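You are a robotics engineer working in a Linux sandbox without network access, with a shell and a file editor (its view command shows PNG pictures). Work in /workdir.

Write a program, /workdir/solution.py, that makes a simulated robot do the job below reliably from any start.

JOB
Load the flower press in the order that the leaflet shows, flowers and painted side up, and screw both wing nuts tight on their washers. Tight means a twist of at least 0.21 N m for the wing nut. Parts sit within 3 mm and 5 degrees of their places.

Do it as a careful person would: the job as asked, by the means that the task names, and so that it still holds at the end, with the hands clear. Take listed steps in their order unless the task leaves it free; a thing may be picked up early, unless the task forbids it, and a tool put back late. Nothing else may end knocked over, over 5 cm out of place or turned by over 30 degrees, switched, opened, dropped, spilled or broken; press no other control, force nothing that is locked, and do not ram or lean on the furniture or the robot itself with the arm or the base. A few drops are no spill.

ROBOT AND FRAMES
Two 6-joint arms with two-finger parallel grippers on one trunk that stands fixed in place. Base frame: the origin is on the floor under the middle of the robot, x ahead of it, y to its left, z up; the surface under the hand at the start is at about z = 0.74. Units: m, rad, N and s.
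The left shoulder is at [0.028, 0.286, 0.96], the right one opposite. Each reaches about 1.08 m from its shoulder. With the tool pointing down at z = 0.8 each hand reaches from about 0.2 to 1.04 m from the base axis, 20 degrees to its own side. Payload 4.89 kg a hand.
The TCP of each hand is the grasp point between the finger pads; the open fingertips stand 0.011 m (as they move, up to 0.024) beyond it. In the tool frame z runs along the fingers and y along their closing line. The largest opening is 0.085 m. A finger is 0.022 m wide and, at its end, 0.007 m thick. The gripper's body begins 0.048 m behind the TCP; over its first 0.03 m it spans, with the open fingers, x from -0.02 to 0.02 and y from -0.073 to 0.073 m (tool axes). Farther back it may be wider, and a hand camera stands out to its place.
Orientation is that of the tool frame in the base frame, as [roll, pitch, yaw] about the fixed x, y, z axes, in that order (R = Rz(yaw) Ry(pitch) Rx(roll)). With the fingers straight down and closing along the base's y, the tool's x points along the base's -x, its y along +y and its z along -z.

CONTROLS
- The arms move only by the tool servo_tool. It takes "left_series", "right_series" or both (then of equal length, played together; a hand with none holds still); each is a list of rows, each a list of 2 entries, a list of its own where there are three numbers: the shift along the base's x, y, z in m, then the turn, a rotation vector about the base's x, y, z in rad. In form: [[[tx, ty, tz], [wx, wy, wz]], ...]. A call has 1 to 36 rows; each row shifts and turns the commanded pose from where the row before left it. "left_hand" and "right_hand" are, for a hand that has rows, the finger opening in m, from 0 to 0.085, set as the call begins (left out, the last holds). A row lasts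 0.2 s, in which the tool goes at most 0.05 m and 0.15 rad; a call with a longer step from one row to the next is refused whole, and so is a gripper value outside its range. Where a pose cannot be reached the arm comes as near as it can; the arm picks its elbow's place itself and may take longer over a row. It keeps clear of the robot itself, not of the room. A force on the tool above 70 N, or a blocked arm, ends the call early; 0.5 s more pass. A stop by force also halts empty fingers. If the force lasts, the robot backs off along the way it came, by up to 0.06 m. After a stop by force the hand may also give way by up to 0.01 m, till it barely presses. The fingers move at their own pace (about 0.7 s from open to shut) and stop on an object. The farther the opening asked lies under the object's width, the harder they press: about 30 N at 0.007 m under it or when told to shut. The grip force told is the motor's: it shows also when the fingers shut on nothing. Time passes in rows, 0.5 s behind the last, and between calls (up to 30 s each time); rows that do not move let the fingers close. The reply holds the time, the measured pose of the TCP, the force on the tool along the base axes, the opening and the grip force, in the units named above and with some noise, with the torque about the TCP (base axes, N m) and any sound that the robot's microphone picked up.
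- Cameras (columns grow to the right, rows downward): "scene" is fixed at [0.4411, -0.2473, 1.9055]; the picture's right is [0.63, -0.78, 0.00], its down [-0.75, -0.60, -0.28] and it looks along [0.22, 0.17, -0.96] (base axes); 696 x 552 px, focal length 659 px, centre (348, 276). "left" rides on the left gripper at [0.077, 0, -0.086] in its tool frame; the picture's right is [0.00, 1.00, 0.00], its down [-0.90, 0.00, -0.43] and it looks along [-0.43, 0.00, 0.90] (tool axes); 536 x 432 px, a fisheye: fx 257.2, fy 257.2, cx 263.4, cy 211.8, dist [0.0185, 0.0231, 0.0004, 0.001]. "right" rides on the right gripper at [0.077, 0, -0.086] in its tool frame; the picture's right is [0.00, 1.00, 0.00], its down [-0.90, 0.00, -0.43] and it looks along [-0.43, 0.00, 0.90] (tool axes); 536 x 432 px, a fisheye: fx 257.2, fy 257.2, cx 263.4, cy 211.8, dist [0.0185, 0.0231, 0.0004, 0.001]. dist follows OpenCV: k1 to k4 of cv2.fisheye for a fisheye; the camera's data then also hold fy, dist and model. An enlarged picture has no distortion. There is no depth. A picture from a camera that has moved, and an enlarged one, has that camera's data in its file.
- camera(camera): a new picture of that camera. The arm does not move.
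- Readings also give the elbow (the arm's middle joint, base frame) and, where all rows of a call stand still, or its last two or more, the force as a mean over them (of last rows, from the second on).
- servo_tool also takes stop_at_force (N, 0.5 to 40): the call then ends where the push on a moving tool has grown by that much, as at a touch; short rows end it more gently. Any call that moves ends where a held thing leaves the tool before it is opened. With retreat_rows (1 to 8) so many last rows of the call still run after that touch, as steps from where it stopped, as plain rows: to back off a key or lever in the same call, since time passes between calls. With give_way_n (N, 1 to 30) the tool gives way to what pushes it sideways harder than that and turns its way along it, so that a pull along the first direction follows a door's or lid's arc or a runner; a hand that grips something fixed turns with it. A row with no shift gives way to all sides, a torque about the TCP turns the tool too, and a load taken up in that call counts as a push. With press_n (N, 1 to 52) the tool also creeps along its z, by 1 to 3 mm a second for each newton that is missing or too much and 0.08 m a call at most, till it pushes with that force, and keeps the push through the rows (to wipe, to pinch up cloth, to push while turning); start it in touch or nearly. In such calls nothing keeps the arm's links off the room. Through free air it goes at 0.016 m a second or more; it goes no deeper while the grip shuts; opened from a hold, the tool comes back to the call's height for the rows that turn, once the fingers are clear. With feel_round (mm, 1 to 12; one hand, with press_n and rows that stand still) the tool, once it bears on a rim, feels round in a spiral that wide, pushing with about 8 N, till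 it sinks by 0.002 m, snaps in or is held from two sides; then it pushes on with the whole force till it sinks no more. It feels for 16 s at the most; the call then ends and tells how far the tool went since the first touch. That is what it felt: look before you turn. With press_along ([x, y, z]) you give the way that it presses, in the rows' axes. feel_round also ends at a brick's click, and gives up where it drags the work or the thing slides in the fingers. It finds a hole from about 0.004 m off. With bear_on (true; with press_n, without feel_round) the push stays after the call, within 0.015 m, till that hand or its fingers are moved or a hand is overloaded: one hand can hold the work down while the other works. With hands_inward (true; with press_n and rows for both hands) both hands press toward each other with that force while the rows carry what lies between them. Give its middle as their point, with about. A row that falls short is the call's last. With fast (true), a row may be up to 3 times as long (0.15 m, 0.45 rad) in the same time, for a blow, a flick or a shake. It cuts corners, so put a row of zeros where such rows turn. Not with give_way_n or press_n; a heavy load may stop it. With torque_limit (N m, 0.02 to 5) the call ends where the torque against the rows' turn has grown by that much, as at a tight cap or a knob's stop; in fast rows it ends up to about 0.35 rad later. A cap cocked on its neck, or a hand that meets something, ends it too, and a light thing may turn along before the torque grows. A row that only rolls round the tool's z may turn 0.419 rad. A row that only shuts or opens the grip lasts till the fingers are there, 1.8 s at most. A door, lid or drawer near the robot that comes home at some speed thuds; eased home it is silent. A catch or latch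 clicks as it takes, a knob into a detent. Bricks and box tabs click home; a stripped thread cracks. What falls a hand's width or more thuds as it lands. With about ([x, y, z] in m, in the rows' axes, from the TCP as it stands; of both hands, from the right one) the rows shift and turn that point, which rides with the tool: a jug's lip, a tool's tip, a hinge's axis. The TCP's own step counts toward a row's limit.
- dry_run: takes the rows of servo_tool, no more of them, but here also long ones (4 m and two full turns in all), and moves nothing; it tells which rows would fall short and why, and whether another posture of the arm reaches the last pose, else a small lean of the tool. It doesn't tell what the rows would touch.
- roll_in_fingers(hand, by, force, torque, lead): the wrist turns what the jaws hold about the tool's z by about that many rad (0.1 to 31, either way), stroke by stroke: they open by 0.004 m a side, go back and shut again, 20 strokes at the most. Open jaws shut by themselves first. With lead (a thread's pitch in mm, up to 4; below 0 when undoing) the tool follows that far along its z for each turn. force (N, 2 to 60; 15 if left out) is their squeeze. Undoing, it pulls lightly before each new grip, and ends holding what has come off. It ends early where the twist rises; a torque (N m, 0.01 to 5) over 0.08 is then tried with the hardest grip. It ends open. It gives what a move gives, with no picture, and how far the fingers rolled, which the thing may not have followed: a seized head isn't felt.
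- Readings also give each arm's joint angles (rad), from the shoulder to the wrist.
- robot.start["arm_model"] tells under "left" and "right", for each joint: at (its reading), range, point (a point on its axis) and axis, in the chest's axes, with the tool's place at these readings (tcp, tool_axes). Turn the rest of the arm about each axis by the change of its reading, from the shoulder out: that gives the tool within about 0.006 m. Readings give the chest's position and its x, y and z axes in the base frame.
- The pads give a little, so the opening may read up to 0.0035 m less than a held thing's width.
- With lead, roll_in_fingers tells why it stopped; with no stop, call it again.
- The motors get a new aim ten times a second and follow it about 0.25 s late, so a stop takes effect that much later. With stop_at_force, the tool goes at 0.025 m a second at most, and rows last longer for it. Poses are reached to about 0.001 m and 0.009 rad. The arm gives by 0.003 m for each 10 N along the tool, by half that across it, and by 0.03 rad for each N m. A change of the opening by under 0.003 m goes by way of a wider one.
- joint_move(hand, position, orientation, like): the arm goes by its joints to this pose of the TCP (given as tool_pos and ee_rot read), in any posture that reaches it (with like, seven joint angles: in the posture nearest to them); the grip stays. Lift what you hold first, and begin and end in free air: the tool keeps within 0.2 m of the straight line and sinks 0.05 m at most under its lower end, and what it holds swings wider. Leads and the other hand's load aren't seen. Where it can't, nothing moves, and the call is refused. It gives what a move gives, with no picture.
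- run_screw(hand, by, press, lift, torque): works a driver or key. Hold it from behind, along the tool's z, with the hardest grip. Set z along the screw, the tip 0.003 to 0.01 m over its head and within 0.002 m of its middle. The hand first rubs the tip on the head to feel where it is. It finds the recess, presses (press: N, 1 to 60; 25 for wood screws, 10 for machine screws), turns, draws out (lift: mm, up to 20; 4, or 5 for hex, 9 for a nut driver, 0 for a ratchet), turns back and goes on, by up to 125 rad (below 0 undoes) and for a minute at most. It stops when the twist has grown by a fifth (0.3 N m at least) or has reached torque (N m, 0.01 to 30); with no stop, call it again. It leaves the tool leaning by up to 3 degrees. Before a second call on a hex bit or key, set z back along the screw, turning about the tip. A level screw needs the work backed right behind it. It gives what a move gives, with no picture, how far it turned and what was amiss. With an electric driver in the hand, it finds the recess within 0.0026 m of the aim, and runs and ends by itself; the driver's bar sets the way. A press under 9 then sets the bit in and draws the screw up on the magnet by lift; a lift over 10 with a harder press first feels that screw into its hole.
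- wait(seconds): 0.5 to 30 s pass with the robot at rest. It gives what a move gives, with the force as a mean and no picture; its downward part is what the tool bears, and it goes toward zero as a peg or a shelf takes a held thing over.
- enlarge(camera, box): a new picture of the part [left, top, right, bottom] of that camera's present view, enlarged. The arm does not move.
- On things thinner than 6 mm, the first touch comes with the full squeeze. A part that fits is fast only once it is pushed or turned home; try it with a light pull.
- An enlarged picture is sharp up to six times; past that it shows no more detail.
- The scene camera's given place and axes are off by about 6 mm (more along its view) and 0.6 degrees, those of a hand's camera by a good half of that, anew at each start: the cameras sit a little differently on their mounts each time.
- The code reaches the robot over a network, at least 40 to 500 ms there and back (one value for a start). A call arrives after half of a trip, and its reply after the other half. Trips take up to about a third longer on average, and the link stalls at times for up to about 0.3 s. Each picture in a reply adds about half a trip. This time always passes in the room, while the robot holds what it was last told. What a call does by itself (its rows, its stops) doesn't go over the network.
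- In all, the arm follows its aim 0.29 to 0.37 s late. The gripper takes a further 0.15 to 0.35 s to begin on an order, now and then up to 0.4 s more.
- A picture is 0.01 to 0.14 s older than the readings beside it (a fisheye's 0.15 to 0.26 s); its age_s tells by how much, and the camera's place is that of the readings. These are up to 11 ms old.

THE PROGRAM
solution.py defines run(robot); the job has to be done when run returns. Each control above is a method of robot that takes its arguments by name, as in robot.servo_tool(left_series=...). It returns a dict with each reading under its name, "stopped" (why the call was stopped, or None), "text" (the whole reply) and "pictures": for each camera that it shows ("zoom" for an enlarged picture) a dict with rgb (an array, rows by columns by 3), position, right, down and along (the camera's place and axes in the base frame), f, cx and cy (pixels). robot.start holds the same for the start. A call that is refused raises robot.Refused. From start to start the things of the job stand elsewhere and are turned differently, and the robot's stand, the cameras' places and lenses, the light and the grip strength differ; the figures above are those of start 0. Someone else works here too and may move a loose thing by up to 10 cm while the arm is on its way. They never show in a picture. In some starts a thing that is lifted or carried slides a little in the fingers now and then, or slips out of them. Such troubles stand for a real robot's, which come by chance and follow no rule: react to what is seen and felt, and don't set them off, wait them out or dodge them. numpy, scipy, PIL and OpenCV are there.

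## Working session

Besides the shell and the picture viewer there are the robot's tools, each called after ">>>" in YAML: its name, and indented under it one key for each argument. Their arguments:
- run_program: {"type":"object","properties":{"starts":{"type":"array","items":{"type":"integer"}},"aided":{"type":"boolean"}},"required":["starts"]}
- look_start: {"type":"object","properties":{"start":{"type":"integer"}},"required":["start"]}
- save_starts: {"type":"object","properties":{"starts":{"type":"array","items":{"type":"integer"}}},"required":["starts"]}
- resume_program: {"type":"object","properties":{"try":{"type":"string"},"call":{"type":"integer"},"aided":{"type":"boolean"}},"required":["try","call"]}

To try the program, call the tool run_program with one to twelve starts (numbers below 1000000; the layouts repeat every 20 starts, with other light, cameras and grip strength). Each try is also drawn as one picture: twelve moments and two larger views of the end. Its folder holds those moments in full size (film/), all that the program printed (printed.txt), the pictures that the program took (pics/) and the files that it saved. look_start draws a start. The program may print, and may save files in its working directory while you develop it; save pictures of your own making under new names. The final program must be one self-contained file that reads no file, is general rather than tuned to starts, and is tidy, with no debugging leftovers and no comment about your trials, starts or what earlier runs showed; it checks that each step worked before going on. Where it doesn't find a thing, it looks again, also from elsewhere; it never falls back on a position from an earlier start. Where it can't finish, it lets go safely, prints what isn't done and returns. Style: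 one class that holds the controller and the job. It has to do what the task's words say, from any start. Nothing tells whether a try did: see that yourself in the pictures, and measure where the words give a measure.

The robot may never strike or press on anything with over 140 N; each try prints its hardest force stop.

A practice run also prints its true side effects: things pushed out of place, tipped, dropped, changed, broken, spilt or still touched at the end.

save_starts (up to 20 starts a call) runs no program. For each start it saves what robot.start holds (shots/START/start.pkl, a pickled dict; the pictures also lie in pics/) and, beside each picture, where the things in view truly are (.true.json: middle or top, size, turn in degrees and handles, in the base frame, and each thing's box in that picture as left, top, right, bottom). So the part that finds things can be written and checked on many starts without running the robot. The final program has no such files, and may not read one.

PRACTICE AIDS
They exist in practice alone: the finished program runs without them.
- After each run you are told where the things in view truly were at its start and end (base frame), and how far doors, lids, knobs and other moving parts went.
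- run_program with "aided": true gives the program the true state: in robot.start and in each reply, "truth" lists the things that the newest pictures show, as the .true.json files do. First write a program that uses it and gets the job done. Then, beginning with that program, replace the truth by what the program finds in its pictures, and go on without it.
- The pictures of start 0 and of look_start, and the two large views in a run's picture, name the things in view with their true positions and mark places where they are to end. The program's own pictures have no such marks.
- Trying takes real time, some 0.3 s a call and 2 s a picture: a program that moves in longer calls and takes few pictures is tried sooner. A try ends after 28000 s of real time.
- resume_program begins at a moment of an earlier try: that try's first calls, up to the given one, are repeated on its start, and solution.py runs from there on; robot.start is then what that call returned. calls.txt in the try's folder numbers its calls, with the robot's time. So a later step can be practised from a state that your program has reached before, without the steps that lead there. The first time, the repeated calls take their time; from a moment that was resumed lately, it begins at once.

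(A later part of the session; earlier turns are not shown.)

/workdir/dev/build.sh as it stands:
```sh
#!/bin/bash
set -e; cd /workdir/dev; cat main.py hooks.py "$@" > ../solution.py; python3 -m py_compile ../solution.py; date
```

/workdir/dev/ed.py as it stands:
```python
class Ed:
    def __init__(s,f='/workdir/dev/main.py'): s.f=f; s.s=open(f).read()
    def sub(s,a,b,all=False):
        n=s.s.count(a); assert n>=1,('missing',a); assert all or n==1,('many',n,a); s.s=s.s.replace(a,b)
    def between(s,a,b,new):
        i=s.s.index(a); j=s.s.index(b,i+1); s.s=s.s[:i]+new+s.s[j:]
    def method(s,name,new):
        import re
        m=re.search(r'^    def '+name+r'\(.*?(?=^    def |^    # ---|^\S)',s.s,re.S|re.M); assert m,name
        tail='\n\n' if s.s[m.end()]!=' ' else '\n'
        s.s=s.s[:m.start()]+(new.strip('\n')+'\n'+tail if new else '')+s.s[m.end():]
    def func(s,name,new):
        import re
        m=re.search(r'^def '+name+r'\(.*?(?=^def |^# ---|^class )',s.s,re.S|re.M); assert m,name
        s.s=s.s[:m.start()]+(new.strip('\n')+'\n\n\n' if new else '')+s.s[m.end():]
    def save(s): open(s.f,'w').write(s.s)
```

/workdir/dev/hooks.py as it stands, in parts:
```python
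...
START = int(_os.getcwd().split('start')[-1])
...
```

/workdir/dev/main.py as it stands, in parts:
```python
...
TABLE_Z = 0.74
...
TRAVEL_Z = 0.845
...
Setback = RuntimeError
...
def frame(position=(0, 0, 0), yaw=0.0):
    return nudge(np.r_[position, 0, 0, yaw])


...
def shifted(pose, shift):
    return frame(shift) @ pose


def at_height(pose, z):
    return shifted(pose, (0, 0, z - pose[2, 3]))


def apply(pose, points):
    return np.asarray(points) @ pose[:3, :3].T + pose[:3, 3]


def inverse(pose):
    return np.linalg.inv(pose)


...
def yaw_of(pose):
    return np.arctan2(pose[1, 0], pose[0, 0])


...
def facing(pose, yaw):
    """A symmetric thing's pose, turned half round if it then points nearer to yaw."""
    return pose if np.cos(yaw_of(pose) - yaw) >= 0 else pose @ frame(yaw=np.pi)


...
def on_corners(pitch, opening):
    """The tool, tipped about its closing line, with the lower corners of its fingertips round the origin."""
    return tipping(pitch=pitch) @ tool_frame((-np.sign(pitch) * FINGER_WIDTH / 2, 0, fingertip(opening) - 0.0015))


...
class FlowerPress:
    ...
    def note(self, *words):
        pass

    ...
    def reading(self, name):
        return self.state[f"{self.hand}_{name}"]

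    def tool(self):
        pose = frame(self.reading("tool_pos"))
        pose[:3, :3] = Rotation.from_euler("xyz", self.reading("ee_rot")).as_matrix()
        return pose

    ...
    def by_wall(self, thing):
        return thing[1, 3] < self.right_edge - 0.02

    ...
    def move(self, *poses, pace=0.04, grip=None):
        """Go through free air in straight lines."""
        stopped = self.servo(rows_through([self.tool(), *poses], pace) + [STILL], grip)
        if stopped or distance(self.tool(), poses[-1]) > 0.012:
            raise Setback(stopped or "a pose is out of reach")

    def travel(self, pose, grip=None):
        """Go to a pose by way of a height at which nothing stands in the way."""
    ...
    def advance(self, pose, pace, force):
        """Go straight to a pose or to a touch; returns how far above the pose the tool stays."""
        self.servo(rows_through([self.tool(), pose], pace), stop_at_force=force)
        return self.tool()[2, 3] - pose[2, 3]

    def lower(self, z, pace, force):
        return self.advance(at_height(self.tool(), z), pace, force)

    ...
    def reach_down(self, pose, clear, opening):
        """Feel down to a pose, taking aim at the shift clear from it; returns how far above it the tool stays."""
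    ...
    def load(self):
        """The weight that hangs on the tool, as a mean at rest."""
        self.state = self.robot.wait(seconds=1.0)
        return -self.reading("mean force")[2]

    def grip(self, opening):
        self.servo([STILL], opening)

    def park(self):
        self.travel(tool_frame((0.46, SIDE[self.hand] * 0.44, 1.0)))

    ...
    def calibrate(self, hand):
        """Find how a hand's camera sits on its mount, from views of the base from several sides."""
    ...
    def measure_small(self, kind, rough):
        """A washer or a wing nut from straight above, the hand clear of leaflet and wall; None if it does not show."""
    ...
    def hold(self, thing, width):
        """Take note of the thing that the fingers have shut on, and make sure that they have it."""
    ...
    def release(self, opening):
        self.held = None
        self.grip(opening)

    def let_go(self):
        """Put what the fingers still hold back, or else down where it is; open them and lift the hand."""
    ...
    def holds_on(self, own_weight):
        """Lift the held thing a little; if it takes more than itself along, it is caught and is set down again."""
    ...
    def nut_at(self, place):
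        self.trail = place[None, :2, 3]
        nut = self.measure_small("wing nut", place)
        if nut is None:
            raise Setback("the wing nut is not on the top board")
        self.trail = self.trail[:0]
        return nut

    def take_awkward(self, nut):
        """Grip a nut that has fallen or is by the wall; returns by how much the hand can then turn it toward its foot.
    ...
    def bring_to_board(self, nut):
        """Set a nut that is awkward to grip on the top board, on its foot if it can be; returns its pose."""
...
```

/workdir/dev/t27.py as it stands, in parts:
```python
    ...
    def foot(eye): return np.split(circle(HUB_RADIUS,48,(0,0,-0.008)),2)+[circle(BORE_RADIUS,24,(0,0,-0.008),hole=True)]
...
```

```bash
cd /workdir; for s in 420 430 435 436 440 456 424 427; do echo "== $s"; grep -E "RESULT|blocked|pull|Error" runs/046_start$s/log.txt | sed 's/^\[[^]]*\] //' | cut -c1-150; done
```

```text
== 420
pull -0.0 [-0.07, 0.11, 0.01] False
RESULT put [ 0.677 -0.61 ] found [ 0.677 -0.612  0.748] 0.161
pull 0.08 [0.05, 0.2, -0.09] False
RESULT put [ 0.831 -0.646] found [ 0.83  -0.647  0.748] 0.196
pull -0.36 [-0.25, -0.12, 0.07] False
stopped: stopped in row 3 (right hand): the arm was blocked (forearm on something outside); the com [0.7223, -0.6218, 0.8315]
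RESULT FAIL [ 0.716 -0.653] stopped in row 3 (right hand): the arm was blocked (forearm on something outside); the commanded pose is now the measured 
== 430
pull -0.04 [-0.05, -0.01, -0.18] False
RESULT put [ 0.557 -0.638] found [ 0.557 -0.639  0.748] 0.192
pull 0.21 [-0.13, 0.17, 0.02] False
RESULT put [ 0.533 -0.618] found [ 0.532 -0.616  0.748] 0.169
pull 0.05 [-0.11, 0.09, 0.04] False
RESULT put [ 0.535 -0.621] found [ 0.535 -0.62   0.748] 0.173
pull -0.18 [0.07, 0.03, -0.31] False
RESULT put [ 0.545 -0.63 ] found [ 0.545 -0.631  0.748] 0.184
== 435
pull 0.03 [-0.03, -0.17, -0.08] False
RESULT FAIL [ 0.855 -0.595] no wing nut is in sight
== 436
pull 0.08 [-0.36, -0.33, -0.01] False
stopped: stopped in row 14 (right hand): the arm was blocked (forearm on something outside); the co [0.7327, -0.6801, 0.8346]
RESULT FAIL [ 0.728 -0.716] stopped in row 14 (right hand): the arm was blocked (forearm on something outside); the commanded pose is now the measured
== 440
pull 0.07 [0.09, -0.13, -0.22] False
RESULT put [ 0.69 -0.63] found [ 0.689 -0.616  0.748] 0.165
pull 0.01 [0.19, -0.26, -0.12] False
RESULT put [ 0.684 -0.622] found [ 0.681 -0.623  0.748] 0.172
pull -0.07 [-0.27, 0.17, -0.28] False
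RESULT put [ 0.722 -0.657] found [ 0.724 -0.658  0.748] 0.207
pull -0.06 [0.25, -0.06, -0.22] False
stopped: stopped in row 3 (right hand): the arm was blocked (forearm on something outside); the com [0.725, -0.6237, 0.8331]
RESULT FAIL [ 0.721 -0.656] stopped in row 3 (right hand): the arm was blocked (forearm on something outside); the commanded pose is now the measured 
== 456
pull -0.08 [0.07, 0.17, 0.04] False
RESULT put [ 0.812 -0.703] found [ 0.814 -0.701  0.749] 0.193
pull -0.21 [0.12, 0.05, -0.06] False
RESULT put [ 0.846 -0.664] found [ 0.843 -0.665  0.748] 0.157
pull -0.01 [-0.05, 0.32, 0.2] False
RESULT put [ 0.741 -0.718] found [ 0.739 -0.715  0.749] 0.207
pull -0.07 [-0.06, -0.23, -0.34] False
RESULT put [ 0.821 -0.696] found [ 0.82  -0.696  0.749] 0.188
== 424
RESULT looked [0.7592, -0.3592, 1.0009]
== 427
RESULT looked [0.7571, -0.4159, 0.9993]
```

```bash
cd /workdir/dev; cat > e34.py <<'E'
from ed import Ed
e = Ed()
e.sub('''            grasps = [(frame(ends[:3, 3], heading), 0.85, 0.0, 0.0) for heading in (1.57, 1.87, 1.27)]
''', '''            steep = np.interp(self.right_edge - nut[1, 3], [0.13, 0.2], [0.85, 1.03])
            grasps = [(frame(ends[:3, 3], heading), steep, 0.0, 0.0) for heading in (1.57, 1.87, 1.27)]
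''')
e.save()
E
python3 e34.py
cat > x22.py <<'E'
# far wall nut: put there by the robot with the steepest hand, then fetched to the board
import random as _rd
_rng = _rd.Random(START)
def script(d):
    T = _pk.load(open('/workdir/dev/truth20.pkl', 'rb'))[START % 20]
    edge = min(t['centre'][1] for t in T if 'blotter' in t['name'] and 'tray' not in t['name'])
    d.far_edge = max(t['centre'][0] for t in T if ('blotter' in t['name'] or 'base' in t['name']) and 'tray' not in t['name'])
    nuts = sorted((t['centre'] for t in T if 'nut' in t['name']), key=lambda c: c[1])
    d.right_edge = edge
    d.calibrate('right')
    spot = nuts[0]
    nut = d.measure_small('wing nut', frame((spot[0], spot[1], 0.753)))
    for k in range(5):
        place = nut
        try:
            d.right_edge = 0.5
            try: d.take_awkward(nut)
            finally: d.right_edge = edge
            place = frame((spot[0] + _rng.uniform(-0.06, 0.05), edge - _rng.uniform(0.195, 0.212), TABLE_Z), 1.57)
            d.move(at_height(d.tool(), 0.85))
            d.travel(shifted(place, (0, 0, 0.015)) @ inverse(d.held)); d.lower((place @ inverse(d.held))[2, 3] - 0.005, 0.003, 2); d.release(0.046)
            d.move(at_height(d.tool(), TRAVEL_Z))
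            d.park()
            nut = d.nut_at(shifted(place, (0, 0, 0.008)))
            d.note('RESULT put', np.round(nut[:3, 3], 3), round(edge - nut[1, 3], 3))
            if k == 4:
                d.note('RESULT board', np.round(d.bring_to_board(nut)[2], 3))
        except Setback as s:
            d.note('RESULT FAIL', np.round(place[:2, 3], 3), s); d.let_go(); d.park()
            nut = d.nut_at(shifted(place, (0, 0, 0.008)))
E
./build.sh x22.py
```

```text
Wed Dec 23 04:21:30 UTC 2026
```

>>> run_program:
  starts: [460,470,475,476]
  aided: true

```text
start 460: the program ran to its end; ended at 76 s after 42 calls; force stops 0; side effects: none; picture: runs/047_start460/film.png
truly, at the start (base frame, m): flower press base middle [0.777, -0.057, 0.77], turned 37.0 degrees; corrugated spacer middle [0.726, 0.104, 0.764], turned -3.0 degrees; flower blotter middle [0.73, 0.182, 0.763], turned -3.0 degrees; pink blotter middle [0.719, -0.217, 0.763], turned -2.0 degrees; corrugated spacer middle [0.716, -0.295, 0.764], turned -2.0 degrees; flower blotter middle [0.71, -0.45, 0.763], turned -2.0 degrees; pink blotter middle [0.739, 0.338, 0.763], turned -3.0 degrees; corrugated spacer middle [0.735, 0.26, 0.764], turned -3.0 degrees; press top board middle [0.713, -0.373, 0.767], turned -2.0 degrees; washer middle [0.609, 0.128, 0.762], turned -93.0 degrees; washer middle [0.6, -0.229, 0.762], turned -92.0 degrees; wing nut middle [0.741, 0.455, 0.749], turned -106.0 degrees; wing nut middle [0.768, -0.567, 0.749], turned -155.0 degrees; spacer tray middle [0.692, -0.333, 0.753], turned -92.0 degrees; blotter tray middle [0.711, 0.222, 0.753], turned -93.0 degrees
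truly, at the end (base frame, m): flower press base middle [0.777, -0.057, 0.77], turned 37.0 degrees; corrugated spacer middle [0.726, 0.104, 0.764], turned -3.0 degrees; flower blotter middle [0.73, 0.182, 0.763], turned -3.0 degrees; pink blotter middle [0.719, -0.217, 0.763], turned -2.0 degrees; corrugated spacer middle [0.716, -0.295, 0.764], turned -2.0 degrees; flower blotter middle [0.71, -0.45, 0.763], turned -2.0 degrees; pink blotter middle [0.739, 0.338, 0.763], turned -3.0 degrees; corrugated spacer middle [0.735, 0.26, 0.764], turned -3.0 degrees; press top board middle [0.713, -0.373, 0.766], turned -2.0 degrees; washer middle [0.609, 0.128, 0.762], turned -93.0 degrees; washer middle [0.6, -0.229, 0.762], turned -92.0 degrees; wing nut middle [0.741, 0.455, 0.749], turned -106.0 degrees; wing nut middle [0.741, -0.675, 0.749], turned -90.0 degrees; spacer tray middle [0.692, -0.333, 0.753], turned -92.0 degrees; blotter tray middle [0.711, 0.222, 0.753], turned -93.0 degrees
EXC   self.move(*route, grip=grip)
    ~~~~~~~~~^^^^^^^^^^^^^^^^^^^
  File "solution.py", line 616, in move
    raise Setback(stopped or "a pose is out of reach")
RuntimeError: stopped in row 14 (right hand): the arm was blocked (forearm on something outside); the commanded pose is now the measured one

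start 470: the program ran to its end; ended at 214 s after 99 calls; force stops 0; side effects: none; picture: runs/047_start470/film.png
truly, at the start (base frame, m): flower press base middle [0.573, -0.051, 0.77], turned -87.0 degrees; corrugated spacer middle [0.608, 0.132, 0.764], turned 8.0 degrees; flower blotter middle [0.597, 0.209, 0.763], turned 8.0 degrees; pink blotter middle [0.562, -0.213, 0.763], turned 1.0 degrees; corrugated spacer middle [0.563, -0.291, 0.764], turned 1.0 degrees; flower blotter middle [0.565, -0.447, 0.763], turned 1.0 degrees; pink blotter middle [0.574, 0.363, 0.763], turned 8.0 degrees; corrugated spacer middle [0.585, 0.286, 0.764], turned 8.0 degrees; press top board middle [0.564, -0.369, 0.767], turned 1.0 degrees; washer middle [0.489, 0.132, 0.762], turned -82.0 degrees; washer middle [0.444, -0.232, 0.762], turned -89.0 degrees; wing nut middle [0.469, -0.011, 0.749], turned -130.0 degrees; wing nut middle [0.609, -0.554, 0.749], turned 81.0 degrees; blotter tray middle [0.569, 0.245, 0.753], turned -82.0 degrees; spacer tray middle [0.541, -0.33, 0.753], turned -89.0 degrees; flower press leaflet middle [0.87, -0.01, 0.873], turned -101.0 degrees
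truly, at the end (base frame, m): flower press base middle [0.573, -0.051, 0.77], turned -87.0 degrees; corrugated spacer middle [0.608, 0.132, 0.764], turned 8.0 degrees; flower blotter middle [0.597, 0.209, 0.763], turned 8.0 degrees; pink blotter middle [0.562, -0.213, 0.763], turned 1.0 degrees; corrugated spacer middle [0.563, -0.291, 0.764], turned 1.0 degrees; flower blotter middle [0.565, -0.447, 0.763], turned 1.0 degrees; pink blotter middle [0.574, 0.363, 0.763], turned 8.0 degrees; corrugated spacer middle [0.585, 0.286, 0.764], turned 8.0 degrees; press top board middle [0.564, -0.369, 0.767], turned 1.0 degrees; washer middle [0.489, 0.132, 0.762], turned -82.0 degrees; washer middle [0.444, -0.232, 0.762], turned -89.0 degrees; wing nut middle [0.469, -0.011, 0.749], turned -130.0 degrees; wing nut middle [0.629, -0.654, 0.749], turned 72.0 degrees; spacer tray middle [0.541, -0.33, 0.753], turned -89.0 degrees; blotter tray middle [0.569, 0.245, 0.753], turned -82.0 degrees
EXC   self.move(*route, grip=grip)
    ~~~~~~~~~^^^^^^^^^^^^^^^^^^^
  File "solution.py", line 616, in move
    raise Setback(stopped or "a pose is out of reach")
RuntimeError: stopped in row 14 (right hand): the arm was blocked (forearm on something outside); the commanded pose is now the measured one

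start 475: the program ran to its end; ended at 273 s after 130 calls; force stops 0; side effects: none; picture: runs/047_start475/film.png
truly, at the start (base frame, m): flower press base middle [0.755, -0.012, 0.77], turned -177.0 degrees; corrugated spacer middle [0.734, 0.151, 0.764], turned 3.0 degrees; flower blotter middle [0.73, 0.229, 0.763], turned 3.0 degrees; pink blotter middle [0.713, -0.191, 0.763], turned -1.0 degrees; corrugated spacer middle [0.712, -0.269, 0.764], turned -1.0 degrees; flower blotter middle [0.709, -0.425, 0.763], turned -1.0 degrees; pink blotter middle [0.722, 0.384, 0.763], turned 3.0 degrees; corrugated spacer middle [0.726, 0.307, 0.764], turned 3.0 degrees; press top board middle [0.711, -0.347, 0.767], turned -1.0 degrees; washer middle [0.615, 0.162, 0.762], turned -87.0 degrees; washer middle [0.595, -0.206, 0.762], turned -91.0 degrees; wing nut middle [0.542, -0.034, 0.749], turned 112.0 degrees; wing nut middle [0.774, -0.555, 0.749], turned 87.0 degrees; spacer tray middle [0.689, -0.308, 0.753], turned -91.0 degrees; blotter tray middle [0.706, 0.266, 0.753], turned -87.0 degrees
truly, at the end (base frame, m): flower press base middle [0.752, -0.016, 0.77], turned -174.0 degrees; corrugated spacer middle [0.734, 0.151, 0.764], turned 3.0 degrees; flower blotter middle [0.73, 0.229, 0.763], turned 3.0 degrees; pink blotter middle [0.713, -0.191, 0.763], turned -1.0 degrees; corrugated spacer middle [0.712, -0.269, 0.764], turned -1.0 degrees; flower blotter middle [0.71, -0.44, 0.762], turned -1.0 degrees; pink blotter middle [0.722, 0.384, 0.763], turned 3.0 degrees; corrugated spacer middle [0.726, 0.307, 0.764], turned 3.0 degrees; press top board middle [0.71, -0.347, 0.767], turned -1.0 degrees; washer middle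 [0.615, 0.162, 0.762], turned -87.0 degrees; washer middle [0.595, -0.206, 0.762], turned -91.0 degrees; wing nut middle [0.542, -0.034, 0.749], turned 112.0 degrees; wing nut middle [0.727, -0.019, 0.766], turned 129.0 degrees; spacer tray middle [0.689, -0.308, 0.753], turned -91.0 degrees; flower press leaflet middle [1.019, 0.032, 0.873], turned -107.0 degrees; blotter tray middle [0.706, 0.266, 0.753], turned -87.0 degrees

start 476: the program ran to its end; ended at 72 s after 40 calls; force stops 0; side effects: none; picture: runs/047_start476/film.png
truly, at the start (base frame, m): flower press base middle [0.688, -0.11, 0.77], turned -78.0 degrees; corrugated spacer middle [0.749, 0.108, 0.764], turned 8.0 degrees; flower blotter middle [0.739, 0.186, 0.763], turned 8.0 degrees; pink blotter middle [0.749, -0.274, 0.763], turned 1.0 degrees; corrugated spacer middle [0.751, -0.352, 0.764], turned 1.0 degrees; flower blotter middle [0.753, -0.508, 0.763], turned 1.0 degrees; pink blotter middle [0.719, 0.34, 0.763], turned 8.0 degrees; corrugated spacer middle [0.729, 0.263, 0.764], turned 8.0 degrees; press top board middle [0.752, -0.43, 0.767], turned 1.0 degrees; washer middle [0.63, 0.11, 0.762], turned -82.0 degrees; washer middle [0.631, -0.293, 0.762], turned -89.0 degrees; wing nut middle [0.52, 0.08, 0.749], turned 140.0 degrees; wing nut middle [0.756, -0.619, 0.749], turned -36.0 degrees; spacer tray middle [0.729, -0.391, 0.753], turned -89.0 degrees; blotter tray middle [0.712, 0.221, 0.753], turned -82.0 degrees
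truly, at the end (base frame, m): flower press base middle [0.688, -0.11, 0.77], turned -78.0 degrees; corrugated spacer middle [0.749, 0.108, 0.764], turned 8.0 degrees; flower blotter middle [0.739, 0.186, 0.763], turned 8.0 degrees; pink blotter middle [0.749, -0.274, 0.763], turned 1.0 degrees; corrugated spacer middle [0.751, -0.352, 0.764], turned 1.0 degrees; flower blotter middle [0.754, -0.508, 0.763], turned 1.0 degrees; pink blotter middle [0.719, 0.34, 0.763], turned 8.0 degrees; corrugated spacer middle [0.729, 0.263, 0.764], turned 8.0 degrees; press top board middle [0.752, -0.43, 0.767], turned 1.0 degrees; washer middle [0.63, 0.11, 0.762], turned -82.0 degrees; washer middle [0.631, -0.293, 0.762], turned -89.0 degrees; wing nut middle [0.52, 0.08, 0.749], turned 140.0 degrees; wing nut middle [0.75, -0.708, 0.749], turned -91.0 degrees; spacer tray middle [0.729, -0.391, 0.753], turned -89.0 degrees; blotter tray middle [0.712, 0.221, 0.753], turned -82.0 degrees
EXC   self.move(*route, grip=grip)
    ~~~~~~~~~^^^^^^^^^^^^^^^^^^^
  File "solution.py", line 616, in move
    raise Setback(stopped or "a pose is out of reach")
RuntimeError: stopped in row 14 (right hand): the arm was blocked (forearm on something outside); the commanded pose is now the measured one
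```

```bash
cd /workdir; for s in 460 470 475 476; do echo "== $s"; grep -E "RESULT|blocked|fallen: |Error" runs/047_start$s/log.txt | sed 's/^\[[^]]*\] //' | cut -c1-150; done
```

```text
== 460
fallen: corner [ 0.7688 -0.5671  0.7469] 1.57 0.0 0.0027 34.0
stopped: stopped in row 14 (right hand): the arm was blocked (forearm on something outside); the co [0.7468, -0.6242, 0.8328]
RESULT FAIL [ 0.741 -0.659] stopped in row 14 (right hand): the arm was blocked (forearm on something outside); the commanded pose is now the measured
stopped: stopped in row 14 (right hand): the arm was blocked (forearm on something outside); the co [0.7494, -0.6242, 0.8326]
RuntimeError: stopped in row 14 (right hand): the arm was blocked (forearm on something outside); the commanded pose is now the measured one
RuntimeError: stopped in row 14 (right hand): the arm was blocked (forearm on something outside); the commanded pose is now the measured one
== 470
fallen: corner [ 0.6093 -0.5538  0.7467] 1.57 0.0 0.0122 21.0
RESULT put [ 0.556 -0.648  0.748] 0.201
fallen: corner [ 0.5556 -0.6481  0.7411] 1.57 0.0 0.0123 21.2
RESULT put [ 0.563 -0.656  0.748] 0.209
fallen: corner [ 0.5626 -0.6564  0.7409] 1.57 0.0 0.0127 20.8
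stopped: stopped in row 14 (right hand): the arm was blocked (forearm on something outside); the co [0.6239, -0.6231, 0.8292]
RESULT FAIL [ 0.621 -0.654] stopped in row 14 (right hand): the arm was blocked (forearm on something outside); the commanded pose is now the measured
fallen: corner [ 0.6243 -0.6552  0.741 ] 1.57 0.0 0.0122 20.8
stopped: stopped in row 14 (right hand): the arm was blocked (forearm on something outside); the co [0.6323, -0.6182, 0.8243]
RESULT FAIL [ 0.627 -0.654] stopped in row 14 (right hand): the arm was blocked (forearm on something outside); the commanded pose is now the measured
stopped: stopped in row 14 (right hand): the arm was blocked (forearm on something outside); the co [0.6324, -0.6224, 0.8283]
RuntimeError: stopped in row 14 (right hand): the arm was blocked (forearm on something outside); the commanded pose is now the measured one
RuntimeError: stopped in row 14 (right hand): the arm was blocked (forearm on something outside); the commanded pose is now the measured one
== 475
fallen: corner [ 0.7739 -0.5548  0.7442] 1.57 0.0 0.0129 22.8
RESULT put [ 0.822 -0.622  0.748] 0.197
fallen: corner [ 0.8221 -0.6221  0.7413] 1.57 0.0 0.0128 22.7
RESULT put [ 0.803 -0.628  0.748] 0.203
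fallen: corner [ 0.8032 -0.6278  0.7409] 1.57 0.0 0.0128 22.8
RESULT put [ 0.762 -0.639  0.748] 0.214
fallen: corner [ 0.7625 -0.6388  0.7413] 1.57 0.0 0.013 22.8
RESULT put [ 0.818 -0.626  0.748] 0.201
fallen: corner [ 0.8184 -0.6262  0.741 ] 1.57 0.0 0.0126 23.5
RESULT put [ 0.823 -0.621  0.748] 0.196
fallen: corner [ 0.8233 -0.6211  0.741 ] 1.57 0.0 0.0128 22.7
RESULT board [-0.    -0.     1.     0.765]
== 476
fallen: corner [ 0.7559 -0.6194  0.7466] 1.57 0.0 0.0028 30.2
stopped: stopped in row 14 (right hand): the arm was blocked (forearm on something outside); the co [0.7559, -0.6766, 0.8315]
RESULT FAIL [ 0.751 -0.713] stopped in row 14 (right hand): the arm was blocked (forearm on something outside); the commanded pose is now the measured
stopped: stopped in row 14 (right hand): the arm was blocked (forearm on something outside); the co [0.7547, -0.6791, 0.8328]
RuntimeError: stopped in row 14 (right hand): the arm was blocked (forearm on something outside); the commanded pose is now the measured one
RuntimeError: stopped in row 14 (right hand): the arm was blocked (forearm on something outside); the commanded pose is now the measured one
```

```bash
cd /workdir/dev; cat > e35.py <<'E'
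from ed import Ed
e = Ed()
e.method('take_awkward', '''
    def take_awkward(self, nut):
        """Lift a nut that has fallen or is by the wall; returns by how much the hand can then turn it toward its foot.

        That takes the ends of its wings and a tipped hand. Without room for it any grip will do: from straight above
        or, by the wall, with a tipped hand that goes in and out on a slant.
        """
        ends = frame(np.r_[apply(nut, (0, 0, 0.007))[:2], TABLE_Z - 0.002], yaw_of(nut) + np.pi / 2)
        grasps = [(ends, -0.55, 0.026, 1.65)] if abs(yaw_of(ends)) < 2.5 else []
        grasps += [(facing(ends @ frame(yaw=yaw), 0.0), 0.0, shut, 0.0)
                   for yaw, shut in ((0.0, 0.026), (1.57, 0.009), (0.8, 0.009), (-0.8, 0.009))]
        if self.by_wall(nut):
            grasps = [(frame(ends[:3, 3], heading), 0.85, 0.0, 0.0) for heading in (1.57, 1.87, 1.27)]
        back = np.clip(self.right_edge - 0.13 - nut[1, 3], 0, 0.08)
        for place, pitch, shut, turn in grasps:
            grasp = place @ on_corners(pitch, 0.04)
            clear = back * place[:3, 0] + (0, 0, TRAVEL_Z - grasp[2, 3])
            self.travel(shifted(grasp, clear), 0.04)
            own_weight = self.load()
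            place = shifted(place, (0, 0, self.reach_down(grasp, clear, 0.04)))
            self.grip(shut)
            self.note("fallen: corner", np.round(place[:3, 3], 4), round(yaw_of(place), 2), turn, self.reading("width"), self.reading("grasp_force"))
            if self.reading("width") > shut + 0.002 and self.reading("grasp_force") > 8:
                self.hold(place, self.reading("width"))
            if self.held is None or self.holds_on(own_weight):
                self.release(0.04)
            self.move(shifted(grasp, clear), pace=0.025)
            if self.held is not None:
                return turn
        raise Setback("the fingers cannot get round the wing nut")
''')
e.save()
E
python3 e35.py
cat > x22.py <<'E'
# far wall nut: put there by the robot on a slant, then fetched again
import random as _rd
_rng = _rd.Random(START)
def script(d):
    T = _pk.load(open('/workdir/dev/truth20.pkl', 'rb'))[START % 20]
    edge = min(t['centre'][1] for t in T if 'blotter' in t['name'] and 'tray' not in t['name'])
    d.far_edge = max(t['centre'][0] for t in T if ('blotter' in t['name'] or 'base' in t['name']) and 'tray' not in t['name'])
    nuts = sorted((t['centre'] for t in T if 'nut' in t['name']), key=lambda c: c[1])
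    d.right_edge = edge
    d.calibrate('right')
    spot = nuts[0]
    nut = d.measure_small('wing nut', frame((spot[0], spot[1], 0.753)))
    for k in range(5):
        place = nut
        try:
            d.take_awkward(nut)
            place = frame((spot[0] + _rng.uniform(-0.05, 0.03), edge - _rng.uniform(0.195, 0.212), TABLE_Z), 1.57)
            goal = place @ inverse(d.held); out = shifted(goal, (0, 0.08, TRAVEL_Z - goal[2, 3]))
            d.move(out, shifted(goal, (0, 0.005, 0.01))); d.advance(shifted(goal, (0, 0, -0.004)), 0.003, 2); d.release(0.046)
            d.move(out, pace=0.025)
            d.park()
            nut = d.nut_at(shifted(place, (0, 0, 0.008)))
            d.note('RESULT put', np.round(nut[:3, 3], 3), round(edge - nut[1, 3], 3))
            if k == 4:
                d.note('RESULT board', np.round(d.bring_to_board(nut)[2], 3))
        except Setback as s:
            d.note('RESULT FAIL', np.round(place[:2, 3], 3), s); d.let_go(); d.park()
            nut = d.nut_at(shifted(place, (0, 0, 0.008)))
E
./build.sh x22.py
```

```text
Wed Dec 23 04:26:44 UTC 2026
```

>>> run_program:
  starts: [460,470,475,476]
  aided: true

```text
start 460: the program ran to its end; ended at 77 s after 41 calls; force stops 0; side effects: none; picture: runs/048_start460/film.png
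truly, at the start (base frame, m): flower press base middle [0.777, -0.057, 0.77], turned 37.0 degrees; corrugated spacer middle [0.726, 0.104, 0.764], turned -3.0 degrees; flower blotter middle [0.73, 0.182, 0.763], turned -3.0 degrees; pink blotter middle [0.719, -0.217, 0.763], turned -2.0 degrees; corrugated spacer middle [0.716, -0.295, 0.764], turned -2.0 degrees; flower blotter middle [0.71, -0.45, 0.763], turned -2.0 degrees; pink blotter middle [0.739, 0.338, 0.763], turned -3.0 degrees; corrugated spacer middle [0.735, 0.26, 0.764], turned -3.0 degrees; press top board middle [0.713, -0.373, 0.767], turned -2.0 degrees; washer middle [0.609, 0.128, 0.762], turned -93.0 degrees; washer middle [0.6, -0.229, 0.762], turned -92.0 degrees; wing nut middle [0.741, 0.455, 0.749], turned -106.0 degrees; wing nut middle [0.768, -0.567, 0.749], turned -155.0 degrees; spacer tray middle [0.692, -0.333, 0.753], turned -92.0 degrees; blotter tray middle [0.711, 0.222, 0.753], turned -93.0 degrees
truly, at the end (base frame, m): flower press base middle [0.777, -0.057, 0.77], turned 37.0 degrees; corrugated spacer middle [0.726, 0.104, 0.764], turned -3.0 degrees; flower blotter middle [0.73, 0.182, 0.763], turned -3.0 degrees; pink blotter middle [0.719, -0.217, 0.763], turned -2.0 degrees; corrugated spacer middle [0.716, -0.295, 0.764], turned -2.0 degrees; flower blotter middle [0.71, -0.45, 0.763], turned -2.0 degrees; pink blotter middle [0.739, 0.338, 0.763], turned -3.0 degrees; corrugated spacer middle [0.735, 0.26, 0.764], turned -3.0 degrees; press top board middle [0.713, -0.373, 0.767], turned -2.0 degrees; washer middle [0.609, 0.128, 0.762], turned -93.0 degrees; washer middle [0.6, -0.229, 0.762], turned -92.0 degrees; wing nut middle [0.741, 0.455, 0.749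], turned -106.0 degrees; wing nut middle [0.741, -0.651, 0.749], turned -97.0 degrees; spacer tray middle [0.692, -0.333, 0.753], turned -92.0 degrees; blotter tray middle [0.711, 0.222, 0.753], turned -93.0 degrees
EXC   self.move(*route, grip=grip)
    ~~~~~~~~~^^^^^^^^^^^^^^^^^^^
  File "solution.py", line 616, in move
    raise Setback(stopped or "a pose is out of reach")
RuntimeError: stopped in row 14 (right hand): the arm was blocked (forearm on something outside); the commanded pose is now the measured one

start 470: the program ran to its end; ended at 308 s after 142 calls; force stops 0; side effects: none; picture: runs/048_start470/film.png
truly, at the start (base frame, m): flower press base middle [0.573, -0.051, 0.77], turned -87.0 degrees; corrugated spacer middle [0.608, 0.132, 0.764], turned 8.0 degrees; flower blotter middle [0.597, 0.209, 0.763], turned 8.0 degrees; pink blotter middle [0.562, -0.213, 0.763], turned 1.0 degrees; corrugated spacer middle [0.563, -0.291, 0.764], turned 1.0 degrees; flower blotter middle [0.565, -0.447, 0.763], turned 1.0 degrees; pink blotter middle [0.574, 0.363, 0.763], turned 8.0 degrees; corrugated spacer middle [0.585, 0.286, 0.764], turned 8.0 degrees; press top board middle [0.564, -0.369, 0.767], turned 1.0 degrees; washer middle [0.489, 0.132, 0.762], turned -82.0 degrees; washer middle [0.444, -0.232, 0.762], turned -89.0 degrees; wing nut middle [0.469, -0.011, 0.749], turned -130.0 degrees; wing nut middle [0.609, -0.554, 0.749], turned 81.0 degrees; blotter tray middle [0.569, 0.245, 0.753], turned -82.0 degrees; spacer tray middle [0.541, -0.33, 0.753], turned -89.0 degrees; flower press leaflet middle [0.87, -0.01, 0.873], turned -101.0 degrees
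truly, at the end (base frame, m): flower press base middle [0.573, -0.051, 0.77], turned -87.0 degrees; corrugated spacer middle [0.608, 0.132, 0.764], turned 8.0 degrees; flower blotter middle [0.597, 0.209, 0.763], turned 8.0 degrees; pink blotter middle [0.562, -0.213, 0.763], turned 1.0 degrees; corrugated spacer middle [0.563, -0.291, 0.764], turned 1.0 degrees; flower blotter middle [0.565, -0.447, 0.763], turned 1.0 degrees; pink blotter middle [0.574, 0.363, 0.763], turned 8.0 degrees; corrugated spacer middle [0.585, 0.286, 0.764], turned 8.0 degrees; press top board middle [0.564, -0.369, 0.767], turned 1.0 degrees; washer middle [0.489, 0.132, 0.762], turned -82.0 degrees; washer middle [0.444, -0.232, 0.762], turned -89.0 degrees; wing nut middle [0.469, -0.011, 0.749], turned -130.0 degrees; wing nut middle [0.571, -0.026, 0.766], turned 88.0 degrees; flower press leaflet middle [0.87, -0.01, 0.873], turned -101.0 degrees; blotter tray middle [0.569, 0.245, 0.753], turned -82.0 degrees; spacer tray middle [0.541, -0.33, 0.753], turned -89.0 degrees

start 475: the program ran to its end; ended at 112 s after 57 calls; force stops 0; side effects: none; picture: runs/048_start475/film.png
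truly, at the start (base frame, m): flower press base middle [0.755, -0.012, 0.77], turned -177.0 degrees; corrugated spacer middle [0.734, 0.151, 0.764], turned 3.0 degrees; flower blotter middle [0.73, 0.229, 0.763], turned 3.0 degrees; pink blotter middle [0.713, -0.191, 0.763], turned -1.0 degrees; corrugated spacer middle [0.712, -0.269, 0.764], turned -1.0 degrees; flower blotter middle [0.709, -0.425, 0.763], turned -1.0 degrees; pink blotter middle [0.722, 0.384, 0.763], turned 3.0 degrees; corrugated spacer middle [0.726, 0.307, 0.764], turned 3.0 degrees; press top board middle [0.711, -0.347, 0.767], turned -1.0 degrees; washer middle [0.615, 0.162, 0.762], turned -87.0 degrees; washer middle [0.595, -0.206, 0.762], turned -91.0 degrees; wing nut middle [0.542, -0.034, 0.749], turned 112.0 degrees; wing nut middle [0.774, -0.555, 0.749], turned 87.0 degrees; spacer tray middle [0.689, -0.308, 0.753], turned -91.0 degrees; blotter tray middle [0.706, 0.266, 0.753], turned -87.0 degrees
truly, at the end (base frame, m): flower press base middle [0.755, -0.012, 0.77], turned -177.0 degrees; corrugated spacer middle [0.734, 0.151, 0.764], turned 3.0 degrees; flower blotter middle [0.73, 0.229, 0.763], turned 3.0 degrees; pink blotter middle [0.713, -0.191, 0.763], turned -1.0 degrees; corrugated spacer middle [0.712, -0.269, 0.764], turned -1.0 degrees; flower blotter middle [0.709, -0.425, 0.763], turned -1.0 degrees; pink blotter middle [0.722, 0.384, 0.763], turned 3.0 degrees; corrugated spacer middle [0.726, 0.307, 0.764], turned 3.0 degrees; press top board middle [0.711, -0.347, 0.767], turned -1.0 degrees; washer middle [0.615, 0.162, 0.762], turned -87.0 degrees; washer middle [0.595, -0.206, 0.762], turned -91.0 degrees; wing nut middle [0.542, -0.034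, 0.749], turned 112.0 degrees; wing nut middle [0.789, -0.58, 0.749], turned 58.0 degrees; spacer tray middle [0.689, -0.308, 0.753], turned -91.0 degrees; blotter tray middle [0.706, 0.266, 0.753], turned -87.0 degrees
EXC ion.py", line 1532, in run
    script(d)
    ~~~~~~^^^
  File "solution.py", line 1563, in script
    nut = d.nut_at(shifted(place, (0, 0, 0.008)))
  File "solution.py", line 1267, in nut_at
    raise Setback("the wing nut is not on the top board")
RuntimeError: the wing nut is not on the top board

start 476: the program ran to its end; ended at 77 s after 44 calls; force stops 0; side effects: none; picture: runs/048_start476/film.png
truly, at the start (base frame, m): flower press base middle [0.688, -0.11, 0.77], turned -78.0 degrees; corrugated spacer middle [0.749, 0.108, 0.764], turned 8.0 degrees; flower blotter middle [0.739, 0.186, 0.763], turned 8.0 degrees; pink blotter middle [0.749, -0.274, 0.763], turned 1.0 degrees; corrugated spacer middle [0.751, -0.352, 0.764], turned 1.0 degrees; flower blotter middle [0.753, -0.508, 0.763], turned 1.0 degrees; pink blotter middle [0.719, 0.34, 0.763], turned 8.0 degrees; corrugated spacer middle [0.729, 0.263, 0.764], turned 8.0 degrees; press top board middle [0.752, -0.43, 0.767], turned 1.0 degrees; washer middle [0.63, 0.11, 0.762], turned -82.0 degrees; washer middle [0.631, -0.293, 0.762], turned -89.0 degrees; wing nut middle [0.52, 0.08, 0.749], turned 140.0 degrees; wing nut middle [0.756, -0.619, 0.749], turned -36.0 degrees; spacer tray middle [0.729, -0.391, 0.753], turned -89.0 degrees; blotter tray middle [0.712, 0.221, 0.753], turned -82.0 degrees
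truly, at the end (base frame, m): flower press base middle [0.688, -0.11, 0.77], turned -78.0 degrees; corrugated spacer middle [0.749, 0.108, 0.764], turned 8.0 degrees; flower blotter middle [0.739, 0.186, 0.763], turned 8.0 degrees; pink blotter middle [0.749, -0.274, 0.763], turned 1.0 degrees; corrugated spacer middle [0.751, -0.352, 0.764], turned 1.0 degrees; flower blotter middle [0.753, -0.508, 0.763], turned 1.0 degrees; pink blotter middle [0.719, 0.34, 0.763], turned 8.0 degrees; corrugated spacer middle [0.729, 0.263, 0.764], turned 8.0 degrees; press top board middle [0.752, -0.43, 0.767], turned 1.0 degrees; washer middle [0.63, 0.11, 0.762], turned -82.0 degrees; washer middle [0.631, -0.293, 0.762], turned -89.0 degrees; wing nut middle [0.52, 0.08, 0.749], turned 140.0 degrees; wing nut middle [0.745, -0.715, 0.749], turned -72.0 degrees; spacer tray middle [0.729, -0.391, 0.753], turned -89.0 degrees; blotter tray middle [0.712, 0.221, 0.753], turned -82.0 degrees
EXC   self.move(*route, grip=grip)
    ~~~~~~~~~^^^^^^^^^^^^^^^^^^^
  File "solution.py", line 616, in move
    raise Setback(stopped or "a pose is out of reach")
RuntimeError: stopped in row 14 (right hand): the arm was blocked (forearm on something outside); the commanded pose is now the measured one
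```

```bash
cd /workdir; for s in 460 470 475 476; do echo "== $s"; grep -E "RESULT|blocked|fallen: |Error" runs/048_start$s/log.txt | sed 's/^\[[^]]*\] //' | cut -c1-150; done
```

```text
== 460
fallen: corner [ 0.7685 -0.5669  0.7414] 1.57 0.0 0.0127 38.6
stopped: stopped in row 14 (right hand): the arm was blocked (forearm on something outside); the co [0.7461, -0.6282, 0.8353]
RESULT FAIL [ 0.742 -0.659] stopped in row 14 (right hand): the arm was blocked (forearm on something outside); the commanded pose is now the measured
stopped: stopped in row 14 (right hand): the arm was blocked (forearm on something outside); the co [0.7536, -0.6225, 0.8473]
RuntimeError: stopped in row 14 (right hand): the arm was blocked (forearm on something outside); the commanded pose is now the measured one
RuntimeError: stopped in row 14 (right hand): the arm was blocked (forearm on something outside); the commanded pose is now the measured one
== 470
fallen: corner [ 0.6095 -0.5537  0.7413] 1.57 0.0 0.0128 21.0
RESULT put [ 0.563 -0.646  0.749] 0.199
fallen: corner [ 0.5631 -0.6456  0.7415] 1.57 0.0 0.0126 20.3
RESULT put [ 0.57  -0.654  0.748] 0.207
fallen: corner [ 0.5697 -0.6544  0.7413] 1.57 0.0 0.0123 20.7
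stopped: stopped in row 14 (right hand): the arm was blocked (forearm on something outside); the co [0.615, -0.6228, 0.8279]
RESULT FAIL [ 0.611 -0.654] stopped in row 14 (right hand): the arm was blocked (forearm on something outside); the commanded pose is now the measured
fallen: corner [ 0.6117 -0.6514  0.7414] 1.57 0.0 0.0124 20.8
RESULT put [ 0.617 -0.652  0.748] 0.205
fallen: corner [ 0.6175 -0.6517  0.7414] 1.57 0.0 0.0124 20.7
RESULT put [ 0.624 -0.641  0.749] 0.194
fallen: corner [ 0.6239 -0.6411  0.7414] 1.57 0.0 0.0123 20.7
RESULT board [-0.    -0.     1.     0.765]
== 475
fallen: corner [ 0.7739 -0.5547  0.7415] 1.57 0.0 0.0127 22.8
RESULT put [ 0.802 -0.618  0.748] 0.193
fallen: corner [ 0.8016 -0.6179  0.7414] 1.57 0.0 0.0131 23.1
RESULT FAIL [ 0.788 -0.63 ] the part has slipped out of the fingers
RuntimeError: the part has slipped out of the fingers
RuntimeError: the wing nut is not on the top board
== 476
fallen: corner [ 0.7559 -0.6191  0.7413] 1.57 0.0 0.0123 36.2
RESULT FAIL [ 0.746 -0.713] a pose is out of reach
stopped: stopped in row 14 (right hand): the arm was blocked (forearm on something outside); the co [0.7511, -0.6784, 0.8323]
RuntimeError: a pose is out of reach
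RuntimeError: stopped in row 14 (right hand): the arm was blocked (forearm on something outside); the commanded pose is now the measured one
```

```bash
cd /workdir/dev; cat > e36.py <<'E'
from ed import Ed
e = Ed()
e.method('take_awkward', '''
    def take_awkward(self, nut):
        """Grip a nut that has fallen or is by the wall; returns by how much the hand can then turn it toward its foot.

        That takes the ends of its wings and a tipped hand. Without room for it any grip will do: from straight above
        or, by the wall, with the hand tipped steeply away from it.
        """
        ends = frame(np.r_[apply(nut, (0, 0, 0.007))[:2], TABLE_Z - 0.002], yaw_of(nut) + np.pi / 2)
        grasps = [(ends, -0.55, 0.026, 1.65)] if abs(yaw_of(ends)) < 2.5 else []
        grasps += [(facing(ends @ frame(yaw=yaw), 0.0), 0.0, shut, 0.0)
                   for yaw, shut in ((0.0, 0.026), (1.57, 0.009), (0.8, 0.009), (-0.8, 0.009))]
        if self.by_wall(nut):
            grasps = [(frame(ends[:3, 3], heading), 0.85, 0.0, 0.0) for heading in (1.57, 1.87, 1.27)]
        for place, pitch, shut, turn in grasps:
            grasp = place @ on_corners(pitch, 0.04)
            self.travel(at_height(grasp, TRAVEL_Z), 0.04)
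            own_weight = self.load()
            place = shifted(place, (0, 0, self.reach_down(grasp, (0, 0, TRAVEL_Z - grasp[2, 3]), 0.04)))
            self.grip(shut)
            self.note("fallen: corner", np.round(place[:3, 3], 4), round(yaw_of(place), 2), turn, self.reading("width"), self.reading("grasp_force"))
            if self.reading("width") > shut + 0.002 and self.reading("grasp_force") > 8:
                self.hold(place, self.reading("width"))
                if not self.holds_on(own_weight):
                    return turn
            self.release(0.04)
        raise Setback("the fingers cannot get round the wing nut")
''')
e.sub('''            x, y = rough[:2, 3]
            heading = 1.5 if''', '''            x, y = rough[0, 3], max(rough[1, 3], self.right_edge - 0.16)
            heading = 1.5 if''')
e.save()
E
python3 e36.py
python3 - <<'E'
s=open('x22.py').read()
a=s.index("            goal = place"); b=s.index("            d.park()\n")
s=s[:a]+"""            d.move(at_height(d.tool(), 0.85))
            d.travel(shifted(place, (0, 0, 0.015)) @ inverse(d.held)); d.lower((place @ inverse(d.held))[2, 3] - 0.005, 0.003, 2); d.release(0.046)
            d.move(at_height(d.tool(), TRAVEL_Z))
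"""+s[b:]
s=s.replace("d.note('RESULT FAIL', np.round(place[:2, 3], 3), s)","d.note('RESULT FAIL', np.round(place[:2, 3], 3), s, [f.name for f in _tb.extract_tb(s.__traceback__)])")
open('x22.py','w').write(s)
E
./build.sh x22.py
```

```text
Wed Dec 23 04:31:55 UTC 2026
```

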